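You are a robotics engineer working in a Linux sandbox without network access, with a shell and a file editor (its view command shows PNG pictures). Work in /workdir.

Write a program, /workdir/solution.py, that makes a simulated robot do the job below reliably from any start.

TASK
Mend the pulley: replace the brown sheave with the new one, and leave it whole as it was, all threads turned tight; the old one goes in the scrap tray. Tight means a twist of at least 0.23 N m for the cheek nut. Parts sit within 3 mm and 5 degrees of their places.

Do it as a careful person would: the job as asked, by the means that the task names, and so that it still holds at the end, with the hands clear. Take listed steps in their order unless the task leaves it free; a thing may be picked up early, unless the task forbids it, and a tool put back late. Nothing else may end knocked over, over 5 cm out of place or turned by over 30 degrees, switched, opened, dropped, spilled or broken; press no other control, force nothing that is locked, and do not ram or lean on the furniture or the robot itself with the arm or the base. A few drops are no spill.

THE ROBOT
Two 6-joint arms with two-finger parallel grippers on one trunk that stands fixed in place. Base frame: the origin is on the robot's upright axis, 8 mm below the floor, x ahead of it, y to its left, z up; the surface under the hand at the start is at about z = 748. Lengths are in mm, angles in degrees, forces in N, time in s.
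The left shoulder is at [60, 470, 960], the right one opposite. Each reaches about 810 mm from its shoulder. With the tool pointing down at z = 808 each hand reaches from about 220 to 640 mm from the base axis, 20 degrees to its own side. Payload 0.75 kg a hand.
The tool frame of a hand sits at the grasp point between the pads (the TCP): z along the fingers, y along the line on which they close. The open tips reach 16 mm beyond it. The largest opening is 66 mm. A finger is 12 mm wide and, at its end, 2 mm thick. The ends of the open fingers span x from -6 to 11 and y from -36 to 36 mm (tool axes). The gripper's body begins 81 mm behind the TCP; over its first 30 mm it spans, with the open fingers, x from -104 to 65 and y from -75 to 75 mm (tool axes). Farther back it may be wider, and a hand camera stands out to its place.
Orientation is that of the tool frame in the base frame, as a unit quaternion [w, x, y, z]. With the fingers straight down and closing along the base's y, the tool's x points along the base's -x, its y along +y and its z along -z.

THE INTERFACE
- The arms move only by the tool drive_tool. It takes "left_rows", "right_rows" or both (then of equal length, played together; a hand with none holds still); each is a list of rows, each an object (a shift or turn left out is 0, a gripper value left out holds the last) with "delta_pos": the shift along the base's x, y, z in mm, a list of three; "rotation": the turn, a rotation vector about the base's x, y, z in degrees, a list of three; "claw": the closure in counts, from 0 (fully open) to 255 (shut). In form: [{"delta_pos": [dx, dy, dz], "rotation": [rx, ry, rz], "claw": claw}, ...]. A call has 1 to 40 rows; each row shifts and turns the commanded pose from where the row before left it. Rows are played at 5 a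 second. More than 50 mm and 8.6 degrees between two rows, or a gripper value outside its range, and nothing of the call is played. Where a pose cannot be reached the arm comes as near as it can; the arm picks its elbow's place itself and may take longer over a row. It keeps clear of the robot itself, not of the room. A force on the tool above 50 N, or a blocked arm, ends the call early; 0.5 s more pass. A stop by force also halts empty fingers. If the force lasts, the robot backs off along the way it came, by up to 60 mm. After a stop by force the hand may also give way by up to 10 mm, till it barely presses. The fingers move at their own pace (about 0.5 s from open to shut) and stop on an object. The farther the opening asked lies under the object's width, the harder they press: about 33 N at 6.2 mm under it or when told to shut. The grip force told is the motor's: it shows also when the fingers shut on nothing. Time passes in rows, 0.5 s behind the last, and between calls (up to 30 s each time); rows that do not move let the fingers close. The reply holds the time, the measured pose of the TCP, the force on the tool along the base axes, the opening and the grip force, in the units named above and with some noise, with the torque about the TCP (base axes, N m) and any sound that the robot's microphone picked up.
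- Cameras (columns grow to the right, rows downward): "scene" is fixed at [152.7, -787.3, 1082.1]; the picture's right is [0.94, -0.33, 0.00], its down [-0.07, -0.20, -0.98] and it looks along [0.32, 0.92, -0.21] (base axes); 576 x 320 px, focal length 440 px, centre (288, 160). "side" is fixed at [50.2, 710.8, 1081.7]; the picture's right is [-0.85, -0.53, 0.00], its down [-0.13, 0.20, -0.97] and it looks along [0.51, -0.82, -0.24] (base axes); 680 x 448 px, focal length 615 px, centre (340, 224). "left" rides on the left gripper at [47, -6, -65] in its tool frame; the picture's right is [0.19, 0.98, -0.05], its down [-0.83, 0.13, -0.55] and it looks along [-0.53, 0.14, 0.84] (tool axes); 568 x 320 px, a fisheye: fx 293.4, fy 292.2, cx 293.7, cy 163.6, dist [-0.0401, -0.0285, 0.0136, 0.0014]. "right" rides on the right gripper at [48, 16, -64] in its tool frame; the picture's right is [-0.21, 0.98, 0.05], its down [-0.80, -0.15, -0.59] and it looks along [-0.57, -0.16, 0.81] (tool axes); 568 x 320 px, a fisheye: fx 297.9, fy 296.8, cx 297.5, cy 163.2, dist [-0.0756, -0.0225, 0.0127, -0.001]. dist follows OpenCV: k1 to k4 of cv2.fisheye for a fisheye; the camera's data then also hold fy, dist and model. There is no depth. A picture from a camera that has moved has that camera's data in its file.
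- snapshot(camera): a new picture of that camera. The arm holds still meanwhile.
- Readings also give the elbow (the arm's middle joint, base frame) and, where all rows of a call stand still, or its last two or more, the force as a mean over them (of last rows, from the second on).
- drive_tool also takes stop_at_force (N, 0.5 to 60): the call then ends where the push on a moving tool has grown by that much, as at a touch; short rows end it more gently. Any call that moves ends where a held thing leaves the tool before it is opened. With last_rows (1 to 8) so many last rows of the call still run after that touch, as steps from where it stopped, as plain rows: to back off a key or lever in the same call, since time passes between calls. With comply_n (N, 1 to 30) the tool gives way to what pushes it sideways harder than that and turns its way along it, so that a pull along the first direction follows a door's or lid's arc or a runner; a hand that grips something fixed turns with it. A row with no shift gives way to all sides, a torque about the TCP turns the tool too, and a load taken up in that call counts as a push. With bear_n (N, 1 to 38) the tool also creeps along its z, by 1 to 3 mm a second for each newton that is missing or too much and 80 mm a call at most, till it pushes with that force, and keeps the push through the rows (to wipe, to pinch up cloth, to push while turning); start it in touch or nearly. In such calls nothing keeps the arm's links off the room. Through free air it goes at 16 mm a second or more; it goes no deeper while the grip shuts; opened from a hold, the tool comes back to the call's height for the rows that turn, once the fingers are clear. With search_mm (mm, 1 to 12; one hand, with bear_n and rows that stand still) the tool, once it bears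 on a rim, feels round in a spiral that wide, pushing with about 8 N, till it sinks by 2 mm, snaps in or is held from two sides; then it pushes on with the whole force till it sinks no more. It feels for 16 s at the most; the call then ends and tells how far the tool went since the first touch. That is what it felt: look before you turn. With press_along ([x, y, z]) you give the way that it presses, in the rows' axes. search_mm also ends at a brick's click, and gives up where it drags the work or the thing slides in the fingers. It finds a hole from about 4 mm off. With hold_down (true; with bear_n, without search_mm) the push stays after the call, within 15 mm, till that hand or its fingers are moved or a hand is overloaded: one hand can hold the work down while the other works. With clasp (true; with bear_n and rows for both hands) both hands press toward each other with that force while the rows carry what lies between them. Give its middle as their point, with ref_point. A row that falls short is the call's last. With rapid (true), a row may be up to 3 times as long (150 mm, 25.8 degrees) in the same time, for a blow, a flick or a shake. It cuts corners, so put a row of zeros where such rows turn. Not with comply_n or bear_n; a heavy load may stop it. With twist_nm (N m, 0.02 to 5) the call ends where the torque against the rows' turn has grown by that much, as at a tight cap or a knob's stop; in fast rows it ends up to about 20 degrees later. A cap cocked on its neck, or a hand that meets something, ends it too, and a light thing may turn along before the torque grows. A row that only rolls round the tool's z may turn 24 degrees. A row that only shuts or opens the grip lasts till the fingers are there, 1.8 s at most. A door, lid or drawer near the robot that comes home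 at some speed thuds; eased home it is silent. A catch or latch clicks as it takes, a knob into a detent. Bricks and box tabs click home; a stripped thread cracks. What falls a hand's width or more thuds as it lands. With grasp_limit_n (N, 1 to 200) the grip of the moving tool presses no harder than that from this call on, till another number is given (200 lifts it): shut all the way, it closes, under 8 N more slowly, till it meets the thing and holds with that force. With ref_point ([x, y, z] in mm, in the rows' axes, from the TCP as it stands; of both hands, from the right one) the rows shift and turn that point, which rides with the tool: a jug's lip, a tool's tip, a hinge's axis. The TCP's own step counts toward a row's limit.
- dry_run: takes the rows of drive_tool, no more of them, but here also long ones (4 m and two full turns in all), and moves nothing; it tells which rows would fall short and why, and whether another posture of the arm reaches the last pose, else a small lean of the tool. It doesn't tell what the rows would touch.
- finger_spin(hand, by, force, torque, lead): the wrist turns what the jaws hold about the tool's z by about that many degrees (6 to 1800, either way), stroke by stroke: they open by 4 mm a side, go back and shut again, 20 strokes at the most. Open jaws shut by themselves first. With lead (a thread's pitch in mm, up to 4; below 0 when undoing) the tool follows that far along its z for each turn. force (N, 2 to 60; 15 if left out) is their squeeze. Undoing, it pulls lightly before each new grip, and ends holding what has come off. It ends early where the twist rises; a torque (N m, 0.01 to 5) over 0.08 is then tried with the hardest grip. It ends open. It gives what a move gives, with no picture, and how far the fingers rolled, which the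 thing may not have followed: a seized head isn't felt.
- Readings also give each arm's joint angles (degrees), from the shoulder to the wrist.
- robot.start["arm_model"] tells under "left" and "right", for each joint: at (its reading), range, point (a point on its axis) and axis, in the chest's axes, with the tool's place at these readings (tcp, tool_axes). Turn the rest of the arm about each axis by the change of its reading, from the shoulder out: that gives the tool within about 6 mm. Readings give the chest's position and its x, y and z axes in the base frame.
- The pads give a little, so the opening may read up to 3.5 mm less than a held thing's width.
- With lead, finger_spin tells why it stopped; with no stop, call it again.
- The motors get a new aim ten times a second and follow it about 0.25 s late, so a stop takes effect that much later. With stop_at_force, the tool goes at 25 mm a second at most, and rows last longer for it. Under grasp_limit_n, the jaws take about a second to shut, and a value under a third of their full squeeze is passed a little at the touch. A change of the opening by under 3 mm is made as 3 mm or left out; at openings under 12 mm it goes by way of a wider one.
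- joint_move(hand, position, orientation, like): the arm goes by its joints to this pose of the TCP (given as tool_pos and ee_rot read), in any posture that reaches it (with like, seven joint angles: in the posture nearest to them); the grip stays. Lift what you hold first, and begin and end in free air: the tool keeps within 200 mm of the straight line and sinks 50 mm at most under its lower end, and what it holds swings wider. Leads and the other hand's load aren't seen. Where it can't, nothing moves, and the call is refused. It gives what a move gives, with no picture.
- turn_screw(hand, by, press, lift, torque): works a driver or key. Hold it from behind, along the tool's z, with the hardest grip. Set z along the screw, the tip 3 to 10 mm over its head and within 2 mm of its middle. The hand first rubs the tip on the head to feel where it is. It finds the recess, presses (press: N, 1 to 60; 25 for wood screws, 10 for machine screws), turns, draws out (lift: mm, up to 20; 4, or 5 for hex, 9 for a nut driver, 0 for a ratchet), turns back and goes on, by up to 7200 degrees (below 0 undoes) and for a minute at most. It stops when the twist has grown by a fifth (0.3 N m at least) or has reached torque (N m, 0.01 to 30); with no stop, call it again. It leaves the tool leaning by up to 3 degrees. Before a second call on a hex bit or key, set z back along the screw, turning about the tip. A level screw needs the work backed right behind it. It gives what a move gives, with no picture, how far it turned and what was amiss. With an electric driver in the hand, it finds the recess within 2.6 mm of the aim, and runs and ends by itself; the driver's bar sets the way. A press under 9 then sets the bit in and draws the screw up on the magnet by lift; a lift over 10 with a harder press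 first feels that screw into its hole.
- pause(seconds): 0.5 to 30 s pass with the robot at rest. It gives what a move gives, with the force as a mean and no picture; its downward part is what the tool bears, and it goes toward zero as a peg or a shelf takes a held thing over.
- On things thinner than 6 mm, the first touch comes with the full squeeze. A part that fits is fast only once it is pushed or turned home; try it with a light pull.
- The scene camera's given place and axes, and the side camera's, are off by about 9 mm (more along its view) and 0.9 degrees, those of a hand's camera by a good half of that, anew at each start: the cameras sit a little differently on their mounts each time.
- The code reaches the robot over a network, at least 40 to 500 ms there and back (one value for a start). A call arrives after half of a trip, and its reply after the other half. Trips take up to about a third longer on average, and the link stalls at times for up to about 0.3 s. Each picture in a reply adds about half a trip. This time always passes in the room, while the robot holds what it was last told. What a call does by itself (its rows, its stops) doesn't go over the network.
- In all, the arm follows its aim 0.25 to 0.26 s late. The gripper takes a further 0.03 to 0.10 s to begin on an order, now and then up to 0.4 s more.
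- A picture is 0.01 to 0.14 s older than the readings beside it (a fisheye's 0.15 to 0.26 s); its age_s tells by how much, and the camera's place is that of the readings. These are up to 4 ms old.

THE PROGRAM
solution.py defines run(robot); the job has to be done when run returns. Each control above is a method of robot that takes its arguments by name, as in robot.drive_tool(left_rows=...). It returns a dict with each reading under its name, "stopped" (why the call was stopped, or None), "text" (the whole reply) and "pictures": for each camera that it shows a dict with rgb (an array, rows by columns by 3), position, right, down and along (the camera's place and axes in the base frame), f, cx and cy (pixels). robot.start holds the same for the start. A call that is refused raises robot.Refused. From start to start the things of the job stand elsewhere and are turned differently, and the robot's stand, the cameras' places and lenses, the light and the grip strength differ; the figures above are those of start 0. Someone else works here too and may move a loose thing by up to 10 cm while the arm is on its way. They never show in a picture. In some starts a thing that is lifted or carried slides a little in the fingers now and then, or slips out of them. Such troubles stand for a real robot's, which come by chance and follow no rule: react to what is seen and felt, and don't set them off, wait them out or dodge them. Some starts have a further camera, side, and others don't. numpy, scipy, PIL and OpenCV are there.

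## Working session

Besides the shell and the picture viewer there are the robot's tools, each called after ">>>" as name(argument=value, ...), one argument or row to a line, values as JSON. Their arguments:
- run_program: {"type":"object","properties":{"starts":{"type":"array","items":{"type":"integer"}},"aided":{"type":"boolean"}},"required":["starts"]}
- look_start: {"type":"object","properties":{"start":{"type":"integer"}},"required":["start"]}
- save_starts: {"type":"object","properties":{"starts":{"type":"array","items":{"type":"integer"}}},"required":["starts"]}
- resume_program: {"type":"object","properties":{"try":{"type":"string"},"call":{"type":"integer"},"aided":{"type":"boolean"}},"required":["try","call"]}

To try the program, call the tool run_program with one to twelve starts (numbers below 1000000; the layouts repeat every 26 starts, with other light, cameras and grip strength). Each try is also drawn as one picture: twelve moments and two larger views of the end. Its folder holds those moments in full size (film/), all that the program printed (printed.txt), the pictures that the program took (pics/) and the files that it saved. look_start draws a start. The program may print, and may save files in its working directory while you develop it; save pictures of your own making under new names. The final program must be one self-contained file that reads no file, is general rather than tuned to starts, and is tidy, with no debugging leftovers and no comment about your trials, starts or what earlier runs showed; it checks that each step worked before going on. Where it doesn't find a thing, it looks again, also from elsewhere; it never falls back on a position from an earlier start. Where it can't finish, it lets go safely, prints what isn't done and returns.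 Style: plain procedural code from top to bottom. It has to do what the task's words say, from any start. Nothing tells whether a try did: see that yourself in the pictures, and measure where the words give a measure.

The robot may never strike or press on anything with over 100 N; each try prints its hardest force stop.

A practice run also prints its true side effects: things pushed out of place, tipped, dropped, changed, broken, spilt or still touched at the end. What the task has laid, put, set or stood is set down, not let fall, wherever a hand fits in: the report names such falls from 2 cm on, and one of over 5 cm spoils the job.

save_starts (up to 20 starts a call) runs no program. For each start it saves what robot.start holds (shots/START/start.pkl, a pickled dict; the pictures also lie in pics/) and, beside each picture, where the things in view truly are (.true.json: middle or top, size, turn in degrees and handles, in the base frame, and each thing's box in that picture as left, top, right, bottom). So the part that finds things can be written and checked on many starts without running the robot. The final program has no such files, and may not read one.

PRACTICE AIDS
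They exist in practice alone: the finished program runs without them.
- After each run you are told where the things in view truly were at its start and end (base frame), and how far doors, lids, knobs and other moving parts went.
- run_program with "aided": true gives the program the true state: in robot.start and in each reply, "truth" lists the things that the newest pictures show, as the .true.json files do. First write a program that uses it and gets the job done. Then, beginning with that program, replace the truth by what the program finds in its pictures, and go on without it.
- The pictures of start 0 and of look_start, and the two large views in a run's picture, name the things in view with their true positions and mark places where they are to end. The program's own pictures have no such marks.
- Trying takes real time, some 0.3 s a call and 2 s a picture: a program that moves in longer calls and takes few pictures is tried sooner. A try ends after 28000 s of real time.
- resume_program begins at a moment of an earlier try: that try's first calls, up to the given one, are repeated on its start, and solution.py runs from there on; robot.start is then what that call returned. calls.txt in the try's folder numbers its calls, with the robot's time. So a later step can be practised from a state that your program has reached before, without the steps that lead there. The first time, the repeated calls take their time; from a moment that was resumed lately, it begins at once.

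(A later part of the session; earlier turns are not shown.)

View /workdir/view/a.png

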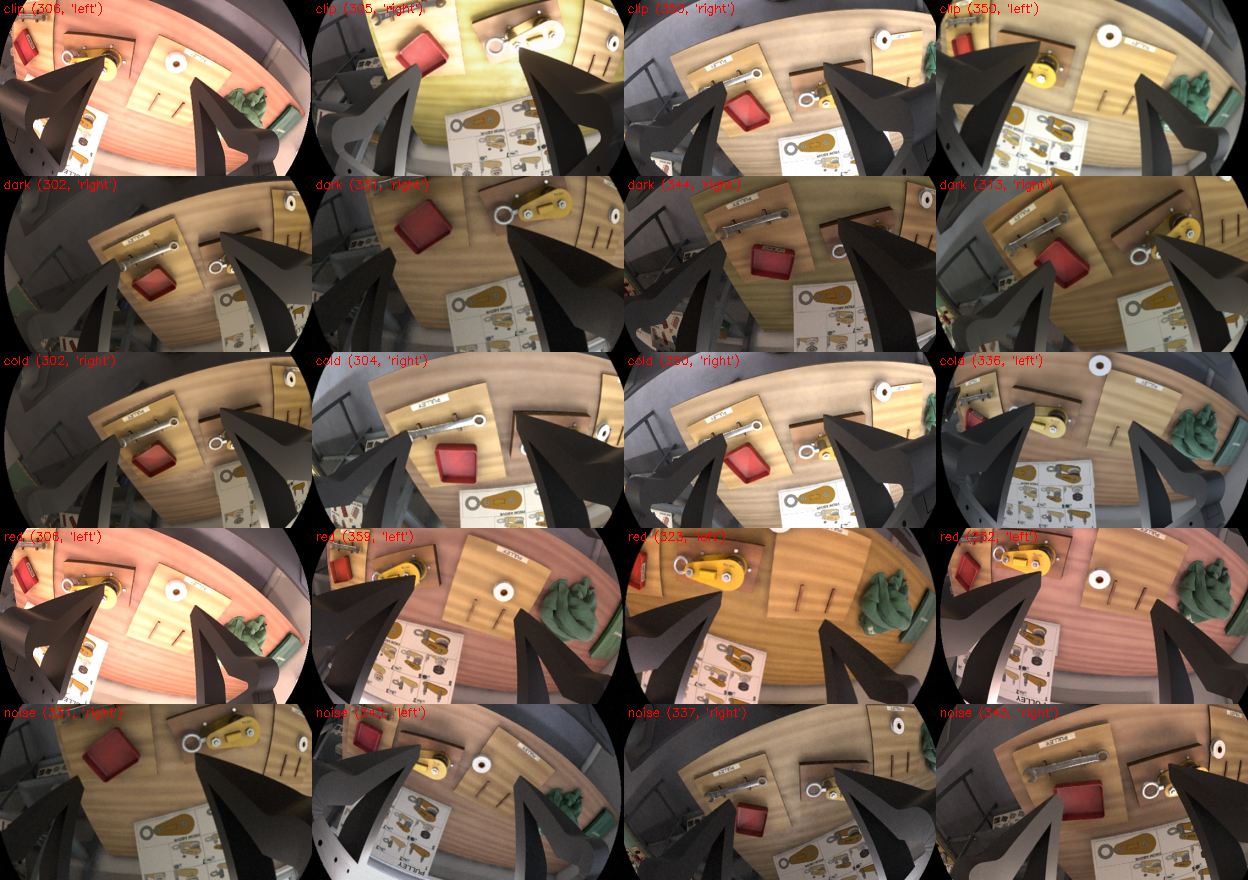

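>>> run_program(
  starts=[222,306,305,350,302,331,344,304,336,359,343,337],
  aided=true,
)

```text
start 222: the program ran to its end; ended at 926 s after 444 calls; force stops 5, the hardest at 50 N; side effects: none; picture: runs/027_start222/film.png
truly, at the start (base frame, mm): new sheave middle [485.0, 263.0, 755.0], turned 177.0 degrees; divider disc middle [446.0, 110.0, 789.0], turned -94.0 degrees; black sheave middle [446.0, 110.0, 803.0], turned -94.0 degrees; lifting eye middle [439.0, 1.0, 789.0], turned -94.0 degrees; upper cheek middle [444.0, 78.0, 821.0], turned -94.0 degrees; cheek nut middle [446.0, 110.0, 823.0], turned 115.0 degrees; cheek nut middle [441.0, 30.0, 822.0], turned -94.0 degrees; brown sheave middle [446.0, 110.0, 775.0], turned -94.0 degrees; pulley scrap top [517.0, -196.0, 749.0], turned -38.0 degrees; pulley parts board middle [454.0, 355.0, 744.0], turned -90.0 degrees; pulley spanner middle [399.0, -201.0, 758.0], turned -92.0 degrees; pulley frame middle [444.0, 78.0, 795.0], turned -94.0 degrees; pulley jig middle [443.0, 61.0, 750.0], turned -94.0 degrees; pulley parts board middle [469.0, -204.0, 745.0], turned -92.0 degrees; scrap tray middle [517.0, -196.0, 760.0], turned -38.0 degrees; green work t-shirt middle [427.0, 612.0, 777.0], its own corners (two of the hem, then the upper outer ends) [[289.0, 650.0, 738.0], [426.0, 631.0, 737.0], [344.0, 532.0, 739.0], [354.0, 688.0, 737.0]], the middle of its top edge [567.0, 610.0, 745.0], 13% lying open
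truly, at the end (base frame, mm): new sheave middle [485.0, 263.0, 755.0], turned 177.0 degrees; divider disc middle [323.0, 179.0, 740.0], turned -88.0 degrees; black sheave middle [385.0, 290.0, 755.0], turned -80.0 degrees; lifting eye middle [439.0, 2.0, 789.0], turned -95.0 degrees; upper cheek middle [431.0, 372.0, 752.0], turned -79.0 degrees; cheek nut middle [285.0, 233.0, 740.0], turned 46.0 degrees; cheek nut middle [316.0, 112.0, 740.0], turned 96.0 degrees; brown sheave middle [311.0, 50.0, 746.0], turned -108.0 degrees; pulley scrap top [517.0, -196.0, 749.0], turned -38.0 degrees; pulley spanner middle [399.0, -201.0, 758.0], turned -92.0 degrees; pulley parts board middle [454.0, 355.0, 744.0], turned -90.0 degrees; pulley parts board middle [469.0, -204.0, 745.0], turned -92.0 degrees; scrap tray middle [517.0, -196.0, 760.0], turned -38.0 degrees; green work t-shirt middle [427.0, 612.0, 777.0], its own corners (two of the hem, then the upper outer ends) [[289.0, 650.0, 738.0], [426.0, 631.0, 737.0], [344.0, 532.0, 739.0], [354.0, 688.0, 737.0]], the middle of its top edge [567.0, 610.0, 745.0], 13% lying open; pulley frame middle [444.0, 79.0, 795.0], turned -93.0 degrees; pulley jig middle [443.0, 61.0, 750.0], turned -94.0 degrees
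Not finished: the lower sheave could not be brought to the tray.

start 306: the program ran to its end; ended at 1173 s after 718 calls; force stops 0; side effects: none; picture: runs/027_start306/film.png
truly, at the start (base frame, mm): new sheave middle [385.0, 102.0, 754.0], turned 96.0 degrees; divider disc middle [425.0, -69.0, 788.0], turned -85.0 degrees; black sheave middle [425.0, -69.0, 802.0], turned -85.0 degrees; lifting eye middle [435.0, -178.0, 788.0], turned -85.0 degrees; upper cheek middle [428.0, -101.0, 821.0], turned -85.0 degrees; cheek nut middle [425.0, -69.0, 821.0], turned -85.0 degrees; cheek nut middle [433.0, -148.0, 822.0], turned 28.0 degrees; brown sheave middle [425.0, -69.0, 774.0], turned -85.0 degrees; pulley scrap top [455.0, -430.0, 748.0], turned -144.0 degrees; pulley frame middle [428.0, -101.0, 794.0], turned -85.0 degrees; pulley jig middle [430.0, -118.0, 750.0], turned -85.0 degrees; pulley spanner middle [335.0, -410.0, 757.0], turned -90.0 degrees; pulley parts board middle [405.0, -410.0, 745.0], turned -90.0 degrees; pulley parts board middle [482.0, 144.0, 744.0], turned -96.0 degrees; scrap tray middle [455.0, -430.0, 759.0], turned -144.0 degrees
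truly, at the end (base frame, mm): new sheave middle [427.0, -67.0, 774.0], turned 71.0 degrees; divider disc middle [427.0, -67.0, 788.0], turned -93.0 degrees; black sheave middle [427.0, -67.0, 802.0], turned -91.0 degrees; lifting eye middle [433.0, -176.0, 788.0], turned -88.0 degrees; upper cheek middle [429.0, -99.0, 821.0], turned -86.0 degrees; cheek nut middle [427.0, -66.0, 821.0], turned -72.0 degrees; cheek nut middle [433.0, -146.0, 821.0], turned -56.0 degrees; brown sheave middle [457.0, -429.0, 758.0], turned -159.0 degrees; pulley scrap top [456.0, -430.0, 748.0], turned -144.0 degrees; pulley spanner middle [335.0, -410.0, 757.0], turned -90.0 degrees; pulley parts board middle [405.0, -410.0, 745.0], turned -90.0 degrees; scrap tray middle [456.0, -430.0, 759.0], turned -144.0 degrees; pulley parts board middle [482.0, 144.0, 744.0], turned -96.0 degrees; green work t-shirt middle [494.0, 420.0, 776.0], its own corners (two of the hem, then the upper outer ends) [[364.0, 478.0, 737.0], [497.0, 438.0, 737.0], [401.0, 353.0, 738.0], [433.0, 506.0, 736.0]], the middle of its top edge [632.0, 397.0, 744.0], 13% lying open; pulley frame middle [429.0, -99.0, 794.0], turned -86.0 degrees; pulley jig middle [431.0, -116.0, 750.0], turned -85.0 degrees
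The pulley is mended.

start 305: the program ran to its end; ended at 1249 s after 822 calls; force stops 0; side effects: none; picture: runs/027_start305/film.png
truly, at the start (base frame, mm): new sheave middle [468.0, 188.0, 755.0], turned 39.0 degrees; divider disc middle [416.0, -91.0, 789.0], turned -78.0 degrees; black sheave middle [416.0, -91.0, 803.0], turned -78.0 degrees; lifting eye middle [440.0, -198.0, 789.0], turned -78.0 degrees; upper cheek middle [423.0, -122.0, 821.0], turned -78.0 degrees; cheek nut middle [416.0, -91.0, 822.0], turned -78.0 degrees; cheek nut middle [434.0, -169.0, 822.0], turned 36.0 degrees; brown sheave middle [416.0, -91.0, 775.0], turned -78.0 degrees; pulley scrap top [448.0, -404.0, 749.0], turned 112.0 degrees; pulley frame middle [423.0, -122.0, 795.0], turned -78.0 degrees; pulley parts board middle [491.0, 158.0, 744.0], turned -98.0 degrees; pulley jig middle [427.0, -139.0, 750.0], turned -78.0 degrees; pulley spanner middle [313.0, -407.0, 758.0], turned -96.0 degrees; scrap tray middle [448.0, -404.0, 760.0], turned 112.0 degrees; pulley parts board middle [383.0, -414.0, 745.0], turned -96.0 degrees; green work t-shirt middle [494.0, 416.0, 777.0], its own corners (two of the hem, then the upper outer ends) [[364.0, 475.0, 737.0], [496.0, 434.0, 737.0], [399.0, 350.0, 738.0], [434.0, 502.0, 737.0]], the middle of its top edge [631.0, 390.0, 745.0], 13% lying open
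truly, at the end (base frame, mm): new sheave middle [417.0, -89.0, 775.0], turned -15.0 degrees; divider disc middle [418.0, -89.0, 789.0], turned -52.0 degrees; black sheave middle [418.0, -89.0, 803.0], turned -16.0 degrees; lifting eye middle [439.0, -197.0, 789.0], turned -78.0 degrees; upper cheek middle [424.0, -121.0, 821.0], turned -79.0 degrees; cheek nut middle [418.0, -89.0, 822.0], turned 70.0 degrees; cheek nut middle [433.0, -168.0, 822.0], turned -59.0 degrees; brown sheave middle [444.0, -404.0, 759.0], turned -108.0 degrees; pulley scrap top [448.0, -405.0, 749.0], turned 112.0 degrees; pulley spanner middle [313.0, -407.0, 758.0], turned -96.0 degrees; pulley parts board middle [383.0, -414.0, 745.0], turned -96.0 degrees; scrap tray middle [448.0, -405.0, 760.0], turned 112.0 degrees; pulley parts board middle [491.0, 158.0, 744.0], turned -98.0 degrees; green work t-shirt middle [494.0, 416.0, 777.0], its own corners (two of the hem, then the upper outer ends) [[364.0, 475.0, 737.0], [496.0, 434.0, 737.0], [399.0, 350.0, 738.0], [434.0, 502.0, 737.0]], the middle of its top edge [631.0, 390.0, 745.0], 13% lying open; pulley frame middle [424.0, -121.0, 795.0], turned -79.0 degrees; pulley jig middle [427.0, -139.0, 750.0], turned -78.0 degrees
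The pulley is mended.

start 350: the program ran to its end; ended at 1273 s after 742 calls; force stops 0; side effects: none; picture: runs/027_start350/film.png
truly, at the start (base frame, mm): new sheave middle [353.0, 234.0, 758.0], turned 61.0 degrees; divider disc middle [478.0, 118.0, 792.0], turned -87.0 degrees; black sheave middle [478.0, 118.0, 806.0], turned -87.0 degrees; lifting eye middle [484.0, 8.0, 792.0], turned -87.0 degrees; upper cheek middle [479.0, 85.0, 825.0], turned -87.0 degrees; cheek nut middle [478.0, 118.0, 828.0], turned 176.0 degrees; cheek nut middle [482.0, 38.0, 825.0], turned -87.0 degrees; brown sheave middle [478.0, 118.0, 778.0], turned -87.0 degrees; pulley scrap top [523.0, -184.0, 752.0], turned 20.0 degrees; pulley frame middle [479.0, 85.0, 798.0], turned -87.0 degrees; pulley jig middle [480.0, 68.0, 754.0], turned -87.0 degrees; pulley spanner middle [418.0, -213.0, 761.0], turned -80.0 degrees; pulley parts board middle [475.0, 338.0, 748.0], turned -83.0 degrees; pulley parts board middle [487.0, -201.0, 749.0], turned -80.0 degrees; scrap tray middle [523.0, -184.0, 763.0], turned 20.0 degrees
truly, at the end (base frame, mm): new sheave middle [479.0, 118.0, 778.0], turned 64.0 degrees; divider disc middle [479.0, 118.0, 792.0], turned -87.0 degrees; black sheave middle [479.0, 118.0, 806.0], turned -85.0 degrees; lifting eye middle [483.0, 8.0, 792.0], turned -89.0 degrees; upper cheek middle [480.0, 85.0, 825.0], turned -88.0 degrees; cheek nut middle [479.0, 118.0, 825.0], turned 89.0 degrees; cheek nut middle [482.0, 38.0, 825.0], turned 94.0 degrees; brown sheave middle [524.0, -182.0, 762.0], turned -81.0 degrees; pulley scrap top [523.0, -184.0, 752.0], turned 20.0 degrees; pulley spanner middle [418.0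, -213.0, 761.0], turned -80.0 degrees; pulley parts board middle [475.0, 338.0, 748.0], turned -83.0 degrees; pulley parts board middle [487.0, -201.0, 749.0], turned -80.0 degrees; green work t-shirt middle [452.0, 597.0, 780.0], its own corners (two of the hem, then the upper outer ends) [[314.0, 635.0, 741.0], [451.0, 615.0, 740.0], [369.0, 516.0, 742.0], [379.0, 672.0, 740.0]], the middle of its top edge [591.0, 594.0, 748.0], 13% lying open; scrap tray middle [523.0, -184.0, 763.0], turned 20.0 degrees; pulley frame middle [480.0, 85.0, 798.0], turned -88.0 degrees; pulley jig middle [481.0, 68.0, 754.0], turned -87.0 degrees
The pulley is mended.

start 302: the program ran to its end; ended at 1361 s after 846 calls; force stops 0; side effects: none; picture: runs/027_start302/film.png
truly, at the start (base frame, mm): new sheave middle [336.0, 300.0, 754.0], turned 110.0 degrees; divider disc middle [482.0, 96.0, 788.0], turned -86.0 degrees; black sheave middle [482.0, 96.0, 802.0], turned -86.0 degrees; lifting eye middle [490.0, -13.0, 788.0], turned -86.0 degrees; upper cheek middle [484.0, 64.0, 820.0], turned -86.0 degrees; cheek nut middle [482.0, 96.0, 822.0], turned -94.0 degrees; cheek nut middle [488.0, 16.0, 821.0], turned -86.0 degrees; brown sheave middle [482.0, 96.0, 774.0], turned -86.0 degrees; pulley scrap top [529.0, -229.0, 748.0], turned -68.0 degrees; pulley spanner middle [424.0, -224.0, 757.0], turned -81.0 degrees; pulley frame middle [484.0, 64.0, 794.0], turned -86.0 degrees; pulley parts board middle [433.0, 341.0, 743.0], turned -90.0 degrees; pulley parts board middle [494.0, -213.0, 744.0], turned -81.0 degrees; pulley jig middle [486.0, 47.0, 749.0], turned -86.0 degrees; scrap tray middle [529.0, -229.0, 759.0], turned -68.0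 degrees
truly, at the end (base frame, mm): new sheave middle [484.0, 97.0, 774.0], turned 87.0 degrees; divider disc middle [484.0, 97.0, 788.0], turned -91.0 degrees; black sheave middle [484.0, 97.0, 802.0], turned -96.0 degrees; lifting eye middle [489.0, -13.0, 788.0], turned -86.0 degrees; upper cheek middle [485.0, 64.0, 820.0], turned -88.0 degrees; cheek nut middle [484.0, 96.0, 821.0], turned 150.0 degrees; cheek nut middle [487.0, 16.0, 821.0], turned 89.0 degrees; brown sheave middle [528.0, -229.0, 758.0], turned -133.0 degrees; pulley scrap top [529.0, -229.0, 748.0], turned -68.0 degrees; pulley spanner middle [424.0, -224.0, 757.0], turned -81.0 degrees; pulley parts board middle [433.0, 341.0, 743.0], turned -90.0 degrees; pulley parts board middle [494.0, -213.0, 744.0], turned -81.0 degrees; scrap tray middle [529.0, -229.0, 759.0], turned -68.0 degrees; green work t-shirt middle [435.0, 601.0, 776.0], its own corners (two of the hem, then the upper outer ends) [[296.0, 632.0, 737.0], [434.0, 619.0, 736.0], [356.0, 517.0, 738.0], [359.0, 673.0, 736.0]], the middle of its top edge [575.0, 604.0, 744.0], 13% lying open; pulley frame middle [485.0, 64.0, 794.0], turned -87.0 degrees; pulley jig middle [486.0, 46.0, 749.0], turned -86.0 degrees
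The pulley is mended.

start 331: the program ran to its end; ended at 1099 s after 692 calls; force stops 0; side effects: none; picture: runs/027_start331/film.png
truly, at the start (base frame, mm): new sheave middle [468.0, 188.0, 755.0], turned 39.0 degrees; divider disc middle [416.0, -91.0, 789.0], turned -78.0 degrees; black sheave middle [416.0, -91.0, 803.0], turned -78.0 degrees; lifting eye middle [440.0, -198.0, 789.0], turned -78.0 degrees; upper cheek middle [423.0, -122.0, 821.0], turned -78.0 degrees; cheek nut middle [416.0, -91.0, 822.0], turned -78.0 degrees; cheek nut middle [434.0, -169.0, 822.0], turned 36.0 degrees; brown sheave middle [416.0, -91.0, 775.0], turned -78.0 degrees; pulley scrap top [448.0, -404.0, 749.0], turned 112.0 degrees; pulley frame middle [423.0, -122.0, 795.0], turned -78.0 degrees; pulley spanner middle [313.0, -407.0, 758.0], turned -96.0 degrees; scrap tray middle [448.0, -404.0, 760.0], turned 112.0 degrees; pulley jig middle [427.0, -139.0, 750.0], turned -78.0 degrees; pulley parts board middle [383.0, -414.0, 745.0], turned -96.0 degrees; pulley parts board middle [491.0, 158.0, 744.0], turned -98.0 degrees
truly, at the end (base frame, mm): new sheave middle [418.0, -90.0, 775.0], turned -15.0 degrees; divider disc middle [418.0, -90.0, 789.0], turned -75.0 degrees; black sheave middle [418.0, -90.0, 803.0], turned -79.0 degrees; lifting eye middle [439.0, -198.0, 789.0], turned -78.0 degrees; upper cheek middle [424.0, -122.0, 821.0], turned -79.0 degrees; cheek nut middle [418.0, -90.0, 822.0], turned -65.0 degrees; cheek nut middle [433.0, -169.0, 822.0], turned -128.0 degrees; brown sheave middle [446.0, -403.0, 759.0], turned -109.0 degrees; pulley scrap top [450.0, -404.0, 749.0], turned 112.0 degrees; pulley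 spanner middle [313.0, -407.0, 758.0], turned -96.0 degrees; pulley parts board middle [383.0, -414.0, 745.0], turned -96.0 degrees; scrap tray middle [450.0, -404.0, 760.0], turned 112.0 degrees; pulley parts board middle [491.0, 158.0, 744.0], turned -98.0 degrees; green work t-shirt middle [494.0, 416.0, 777.0], its own corners (two of the hem, then the upper outer ends) [[364.0, 475.0, 737.0], [496.0, 434.0, 737.0], [399.0, 350.0, 738.0], [434.0, 502.0, 737.0]], the middle of its top edge [631.0, 390.0, 745.0], 13% lying open; pulley frame middle [424.0, -122.0, 795.0], turned -79.0 degrees; pulley jig middle [427.0, -139.0, 750.0], turned -78.0 degrees
The pulley is mended.

start 344: the program ran to its end; ended at 1352 s after 788 calls; force stops 0; side effects: none; picture: runs/027_start344/film.png
truly, at the start (base frame, mm): new sheave middle [360.0, 309.0, 768.0], turned 120.0 degrees; divider disc middle [466.0, 124.0, 802.0], turned -79.0 degrees; black sheave middle [466.0, 124.0, 816.0], turned -79.0 degrees; lifting eye middle [486.0, 16.0, 802.0], turned -79.0 degrees; upper cheek middle [472.0, 92.0, 835.0], turned -79.0 degrees; cheek nut middle [466.0, 124.0, 837.0], turned 100.0 degrees; cheek nut middle [481.0, 45.0, 837.0], turned -65.0 degrees; brown sheave middle [466.0, 124.0, 788.0], turned -79.0 degrees; pulley scrap top [523.0, -187.0, 762.0], turned -111.0 degrees; pulley parts board middle [466.0, 345.0, 758.0], turned -94.0 degrees; pulley frame middle [472.0, 92.0, 808.0], turned -79.0 degrees; pulley spanner middle [390.0, -211.0, 771.0], turned -85.0 degrees; pulley jig middle [475.0, 75.0, 764.0], turned -79.0 degrees; green work t-shirt middle [473.0, 612.0, 790.0], its own corners (two of the hem, then the upper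 outer ends) [[338.0, 657.0, 751.0], [474.0, 631.0, 750.0], [387.0, 536.0, 752.0], [405.0, 692.0, 750.0]], the middle of its top edge [613.0, 602.0, 758.0], 13% lying open; pulley parts board middle [460.0, -204.0, 759.0], turned -85.0 degrees; scrap tray middle [523.0, -187.0, 773.0], turned -111.0 degrees
truly, at the end (base frame, mm): new sheave middle [467.0, 123.0, 788.0], turned 106.0 degrees; divider disc middle [467.0, 123.0, 802.0], turned -68.0 degrees; black sheave middle [468.0, 123.0, 816.0], turned -84.0 degrees; lifting eye middle [485.0, 15.0, 802.0], turned -82.0 degrees; upper cheek middle [473.0, 91.0, 835.0], turned -81.0 degrees; cheek nut middle [467.0, 123.0, 835.0], turned -83.0 degrees; cheek nut middle [481.0, 44.0, 835.0], turned -167.0 degrees; brown sheave middle [524.0, -184.0, 772.0], turned -153.0 degrees; pulley scrap top [523.0, -187.0, 762.0], turned -111.0 degrees; pulley spanner middle [390.0, -211.0, 771.0], turned -85.0 degrees; pulley parts board middle [460.0, -204.0, 759.0], turned -85.0 degrees; pulley parts board middle [466.0, 345.0, 758.0], turned -94.0 degrees; scrap tray middle [523.0, -187.0, 773.0], turned -111.0 degrees; green work t-shirt middle [473.0, 612.0, 790.0], its own corners (two of the hem, then the upper outer ends) [[338.0, 657.0, 751.0], [474.0, 631.0, 750.0], [387.0, 536.0, 752.0], [405.0, 692.0, 750.0]], the middle of its top edge [613.0, 602.0, 758.0], 13% lying open; pulley frame middle [473.0, 91.0, 808.0], turned -80.0 degrees; pulley jig middle [476.0, 75.0, 764.0], turned -79.0 degrees
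The pulley is mended.

start 304: the program ran to its end; ended at 1520 s after 740 calls; force stops 0; side effects: none; picture: runs/027_start304/film.png
truly, at the start (base frame, mm): new sheave middle [495.0, 308.0, 752.0], turned 160.0 degrees; divider disc middle [503.0, 171.0, 786.0], turned -92.0 degrees; black sheave middle [503.0, 171.0, 800.0], turned -92.0 degrees; lifting eye middle [500.0, 61.0, 786.0], turned -92.0 degrees; upper cheek middle [502.0, 139.0, 819.0], turned -92.0 degrees; cheek nut middle [503.0, 171.0, 821.0], turned 23.0 degrees; cheek nut middle [501.0, 91.0, 822.0], turned -135.0 degrees; brown sheave middle [503.0, 171.0, 772.0], turned -92.0 degrees; pulley scrap top [571.0, -121.0, 746.0], turned 176.0 degrees; pulley spanner middle [463.0, -151.0, 755.0], turned -79.0 degrees; pulley parts board middle [532.0, -138.0, 743.0], turned -79.0 degrees; scrap tray middle [571.0, -121.0, 757.0], turned 176.0 degrees; pulley parts board middle [456.0, 399.0, 742.0], turned -85.0 degrees; pulley frame middle [502.0, 139.0, 792.0], turned -92.0 degrees; pulley jig middle [502.0, 122.0, 748.0], turned -92.0 degrees; green work t-shirt middle [457.0, 678.0, 774.0], its own corners (two of the hem, then the upper outer ends) [[319.0, 713.0, 735.0], [457.0, 697.0, 734.0], [377.0, 596.0, 736.0], [383.0, 752.0, 734.0]], the middle of its top edge [597.0, 679.0, 742.0], 13% lying open
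truly, at the end (base frame, mm): new sheave middle [504.0, 171.0, 772.0], turned 144.0 degrees; divider disc middle [504.0, 171.0, 786.0], turned -90.0 degrees; black sheave middle [504.0, 171.0, 800.0], turned -107.0 degrees; lifting eye middle [498.0, 62.0, 786.0], turned -94.0 degrees; upper cheek middle [503.0, 139.0, 819.0], turned -93.0 degrees; cheek nut middle [504.0, 171.0, 819.0], turned -90.0 degrees; cheek nut middle [500.0, 91.0, 819.0], turned 36.0 degrees; brown sheave middle [568.0, -122.0, 756.0], turned -119.0 degrees; pulley scrap top [571.0, -121.0, 746.0], turned 176.0 degrees; pulley spanner middle [463.0, -151.0, 755.0], turned -79.0 degrees; pulley parts board middle [456.0, 399.0, 742.0], turned -85.0 degrees; pulley parts board middle [532.0, -138.0, 743.0], turned -79.0 degrees; green work t-shirt middle [457.0, 678.0, 774.0], its own corners (two of the hem, then the upper outer ends) [[319.0, 713.0, 735.0], [457.0, 697.0, 734.0], [377.0, 596.0, 736.0], [383.0, 752.0, 734.0]], the middle of its top edge [597.0, 679.0, 742.0], 13% lying open; scrap tray middle [571.0, -121.0, 757.0], turned 176.0 degrees; pulley frame middle [503.0, 139.0, 792.0], turned -93.0 degrees
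The pulley is mended.

start 336: the program ran to its end; ended at 1300 s after 742 calls; force stops 0; side effects: none; picture: runs/027_start336/film.png
truly, at the start (base frame, mm): new sheave middle [317.0, 214.0, 763.0], turned -35.0 degrees; divider disc middle [488.0, 131.0, 801.0], turned -94.0 degrees; black sheave middle [488.0, 131.0, 815.0], turned -94.0 degrees; lifting eye middle [480.0, 22.0, 801.0], turned -94.0 degrees; upper cheek middle [486.0, 98.0, 833.0], turned -94.0 degrees; cheek nut middle [488.0, 131.0, 835.0], turned 92.0 degrees; cheek nut middle [482.0, 51.0, 837.0], turned -144.0 degrees; brown sheave middle [488.0, 131.0, 787.0], turned -94.0 degrees; pulley scrap top [578.0, -199.0, 761.0], turned -110.0 degrees; pulley spanner middle [468.0, -201.0, 770.0], turned -78.0 degrees; pulley frame middle [486.0, 98.0, 807.0], turned -94.0 degrees; pulley jig middle [485.0, 81.0, 762.0], turned -94.0 degrees; pulley parts board middle [536.0, -186.0, 757.0], turned -78.0 degrees; scrap tray middle [578.0, -199.0, 772.0], turned -110.0 degrees; pulley parts board middle [460.0, 365.0, 756.0], turned -90.0 degrees
truly, at the end (base frame, mm): new sheave middle [490.0, 130.0, 787.0], turned 18.0 degrees; divider disc middle [490.0, 130.0, 801.0], turned -102.0 degrees; black sheave middle [490.0, 130.0, 815.0], turned -110.0 degrees; lifting eye middle [478.0, 22.0, 801.0], turned -98.0 degrees; upper cheek middle [486.0, 98.0, 833.0], turned -96.0 degrees; cheek nut middle [490.0, 130.0, 834.0], turned -149.0 degrees; cheek nut middle [482.0, 51.0, 834.0], turned 153.0 degrees; brown sheave middle [576.0, -196.0, 771.0], turned -165.0 degrees; pulley scrap top [578.0, -199.0, 761.0], turned -110.0 degrees; pulley spanner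 middle [468.0, -201.0, 770.0], turned -78.0 degrees; pulley parts board middle [460.0, 365.0, 756.0], turned -90.0 degrees; green work t-shirt middle [445.0, 627.0, 789.0], its own corners (two of the hem, then the upper outer ends) [[307.0, 661.0, 750.0], [444.0, 645.0, 749.0], [365.0, 545.0, 751.0], [371.0, 700.0, 749.0]], the middle of its top edge [585.0, 628.0, 757.0], 13% lying open; pulley parts board middle [536.0, -186.0, 757.0], turned -78.0 degrees; scrap tray middle [578.0, -199.0, 772.0], turned -110.0 degrees; pulley frame middle [486.0, 98.0, 807.0], turned -96.0 degrees; pulley jig middle [485.0, 81.0, 762.0], turned -94.0 degrees
The pulley is mended.

start 359: the program ran to its end; ended at 1522 s after 746 calls; force stops 0; side effects: none; picture: runs/027_start359/film.png
truly, at the start (base frame, mm): new sheave middle [451.0, 430.0, 765.0], turned 44.0 degrees; divider disc middle [460.0, 183.0, 799.0], turned -69.0 degrees; black sheave middle [460.0, 183.0, 813.0], turned -69.0 degrees; lifting eye middle [500.0, 81.0, 799.0], turned -69.0 degrees; upper cheek middle [472.0, 153.0, 832.0], turned -69.0 degrees; cheek nut middle [460.0, 183.0, 833.0], turned -113.0 degrees; cheek nut middle [489.0, 109.0, 832.0], turned -69.0 degrees; brown sheave middle [460.0, 183.0, 785.0], turned -69.0 degrees; pulley scrap top [522.0, -163.0, 759.0], turned 106.0 degrees; pulley spanner middle [429.0, -146.0, 768.0], turned -93.0 degrees; pulley parts board middle [499.0, -149.0, 756.0], turned -93.0 degrees; scrap tray middle [522.0, -163.0, 770.0], turned 106.0 degrees; pulley frame middle [472.0, 153.0, 805.0], turned -69.0 degrees; pulley jig middle [478.0, 137.0, 761.0], turned -69.0 degrees; pulley parts board middle [477.0, 414.0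, 755.0], turned -91.0 degrees
truly, at the end (base frame, mm): new sheave middle [461.0, 184.0, 785.0], turned 5.0 degrees; divider disc middle [461.0, 184.0, 799.0], turned -68.0 degrees; black sheave middle [461.0, 184.0, 813.0], turned -67.0 degrees; lifting eye middle [498.0, 81.0, 799.0], turned -71.0 degrees; upper cheek middle [473.0, 154.0, 832.0], turned -70.0 degrees; cheek nut middle [461.0, 184.0, 832.0], turned 159.0 degrees; cheek nut middle [489.0, 109.0, 832.0], turned 99.0 degrees; brown sheave middle [523.0, -162.0, 769.0], turned -113.0 degrees; pulley scrap top [522.0, -163.0, 759.0], turned 106.0 degrees; pulley spanner middle [429.0, -146.0, 768.0], turned -93.0 degrees; pulley parts board middle [477.0, 414.0, 755.0], turned -91.0 degrees; pulley parts board middle [499.0, -149.0, 756.0], turned -93.0 degrees; green work t-shirt middle [429.0, 668.0, 787.0], its own corners (two of the hem, then the upper outer ends) [[290.0, 703.0, 748.0], [428.0, 686.0, 747.0], [348.0, 586.0, 749.0], [354.0, 742.0, 747.0]], the middle of its top edge [568.0, 669.0, 755.0], 13% lying open; scrap tray middle [522.0, -163.0, 770.0], turned 106.0 degrees; pulley frame middle [472.0, 153.0, 805.0], turned -70.0 degrees; pulley jig middle [478.0, 137.0, 761.0], turned -69.0 degrees
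The pulley is mended.

start 343: the program ran to its end; ended at 1380 s after 798 calls; force stops 0; side effects: none; picture: runs/027_start343/film.png
truly, at the start (base frame, mm): new sheave middle [455.0, 225.0, 752.0], turned 171.0 degrees; divider disc middle [491.0, 104.0, 786.0], turned -89.0 degrees; black sheave middle [491.0, 104.0, 800.0], turned -89.0 degrees; lifting eye middle [492.0, -6.0, 786.0], turned -89.0 degrees; upper cheek middle [492.0, 71.0, 818.0], turned -89.0 degrees; cheek nut middle [491.0, 104.0, 819.0], turned -89.0 degrees; cheek nut middle [492.0, 24.0, 819.0], turned -89.0 degrees; brown sheave middle [491.0, 104.0, 772.0], turned -89.0 degrees; pulley scrap top [482.0, -192.0, 746.0], turned 76.0 degrees; pulley spanner middle [380.0, -194.0, 754.0], turned -96.0 degrees; scrap tray middle [482.0, -192.0, 757.0], turned 76.0 degrees; pulley parts board middle [450.0, -201.0, 742.0], turned -96.0 degrees; pulley frame middle [492.0, 71.0, 792.0], turned -89.0 degrees; pulley jig middle [492.0, 54.0, 747.0], turned -89.0 degrees; pulley parts board middle [487.0, 324.0, 741.0], turned -100.0 degrees
truly, at the end (base frame, mm): new sheave middle [493.0, 103.0, 772.0], turned 165.0 degrees; divider disc middle [493.0, 103.0, 786.0], turned -87.0 degrees; black sheave middle [493.0, 103.0, 800.0], turned -86.0 degrees; lifting eye middle [491.0, -6.0, 786.0], turned -91.0 degrees; upper cheek middle [493.0, 70.0, 818.0], turned -91.0 degrees; cheek nut middle [493.0, 103.0, 819.0], turned -24.0 degrees; cheek nut middle [492.0, 23.0, 819.0], turned 96.0 degrees; brown sheave middle [481.0, -190.0, 756.0], turned -145.0 degrees; pulley scrap top [482.0, -192.0, 746.0], turned 76.0 degrees; pulley spanner middle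 [380.0, -194.0, 754.0], turned -96.0 degrees; pulley parts board middle [450.0, -201.0, 742.0], turned -96.0 degrees; scrap tray middle [482.0, -192.0, 757.0], turned 76.0 degrees; pulley parts board middle [486.0, 324.0, 741.0], turned -100.0 degrees; green work t-shirt middle [517.0, 603.0, 774.0], its own corners (two of the hem, then the upper outer ends) [[384.0, 655.0, 734.0], [519.0, 621.0, 734.0], [427.0, 531.0, 735.0], [452.0, 685.0, 734.0]], the middle of its top edge [656.0, 585.0, 742.0], 13% lying open; pulley frame middle [492.0, 71.0, 792.0], turned -91.0 degrees
The pulley is mended.

start 337: the program ran to its end; ended at 1719 s after 797 calls; force stops 0; side effects: none; picture: runs/027_start337/film.png
truly, at the start (base frame, mm): new sheave middle [323.0, 265.0, 750.0], turned 78.0 degrees; divider disc middle [477.0, 63.0, 784.0], turned -101.0 degrees; black sheave middle [477.0, 63.0, 798.0], turned -101.0 degrees; lifting eye middle [456.0, -44.0, 784.0], turned -101.0 degrees; upper cheek middle [471.0, 31.0, 816.0], turned -101.0 degrees; cheek nut middle [477.0, 63.0, 817.0], turned -101.0 degrees; cheek nut middle [462.0, -15.0, 817.0], turned 24.0 degrees; brown sheave middle [477.0, 63.0, 770.0], turned -101.0 degrees; pulley scrap top [531.0, -276.0, 744.0], turned -29.0 degrees; pulley frame middle [471.0, 31.0, 790.0], turned -101.0 degrees; pulley jig middle [468.0, 15.0, 745.0], turned -101.0 degrees; pulley spanner middle [405.0, -282.0, 753.0], turned -89.0 degrees; pulley parts board middle [398.0, 280.0, 739.0], turned -90.0 degrees; pulley parts board middle [475.0, -281.0, 740.0], turned -90.0 degrees
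truly, at the end (base frame, mm): new sheave middle [478.0, 63.0, 770.0], turned 78.0 degrees; divider disc middle [479.0, 63.0, 784.0], turned -103.0 degrees; black sheave middle [479.0, 63.0, 798.0], turned -103.0 degrees; lifting eye middle [456.0, -44.0, 784.0], turned -101.0 degrees; upper cheek middle [471.0, 31.0, 816.0], turned -102.0 degrees; cheek nut middle [479.0, 63.0, 817.0], turned 145.0 degrees; cheek nut middle [462.0, -15.0, 817.0], turned -173.0 degrees; brown sheave middle [530.0, -276.0, 754.0], turned -159.0 degrees; pulley scrap top [531.0, -276.0, 744.0], turned -29.0 degrees; pulley spanner middle [405.0, -282.0, 753.0], turned -89.0 degrees; pulley parts board middle [398.0, 280.0, 739.0], turned -90.0 degrees; green work t-shirt middle [401.0, 535.0, 772.0], its own corners (two of the hem, then the upper outer ends) [[262.0, 567.0, 733.0], [400.0, 553.0, 732.0], [322.0, 451.0, 734.0], [325.0, 607.0, 732.0]], the middle of its top edge [541.0, 538.0, 740.0], 13% lying open; pulley parts board middle [475.0, -281.0, 740.0], turned -90.0 degrees; scrap tray middle [531.0, -276.0, 755.0], turned -29.0 degrees; pulley frame middle [472.0, 31.0, 790.0], turned -102.0 degrees; pulley jig middle [468.0, 15.0, 745.0], turned -101.0 degrees
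The pulley is mended.
```

```bash
cd /workdir && ls && wc -l src/*.py
```

```text
__pycache__
dev
pics
runs
shots
solution.py
src
start0
view
  291 src/a_arm.py
  289 src/b_see.py
  138 src/c_cal.py
  297 src/d_parts.py
  250 src/e_hands.py
  206 src/f_nuts.py
   55 src/g_main.py
 1526 total
```

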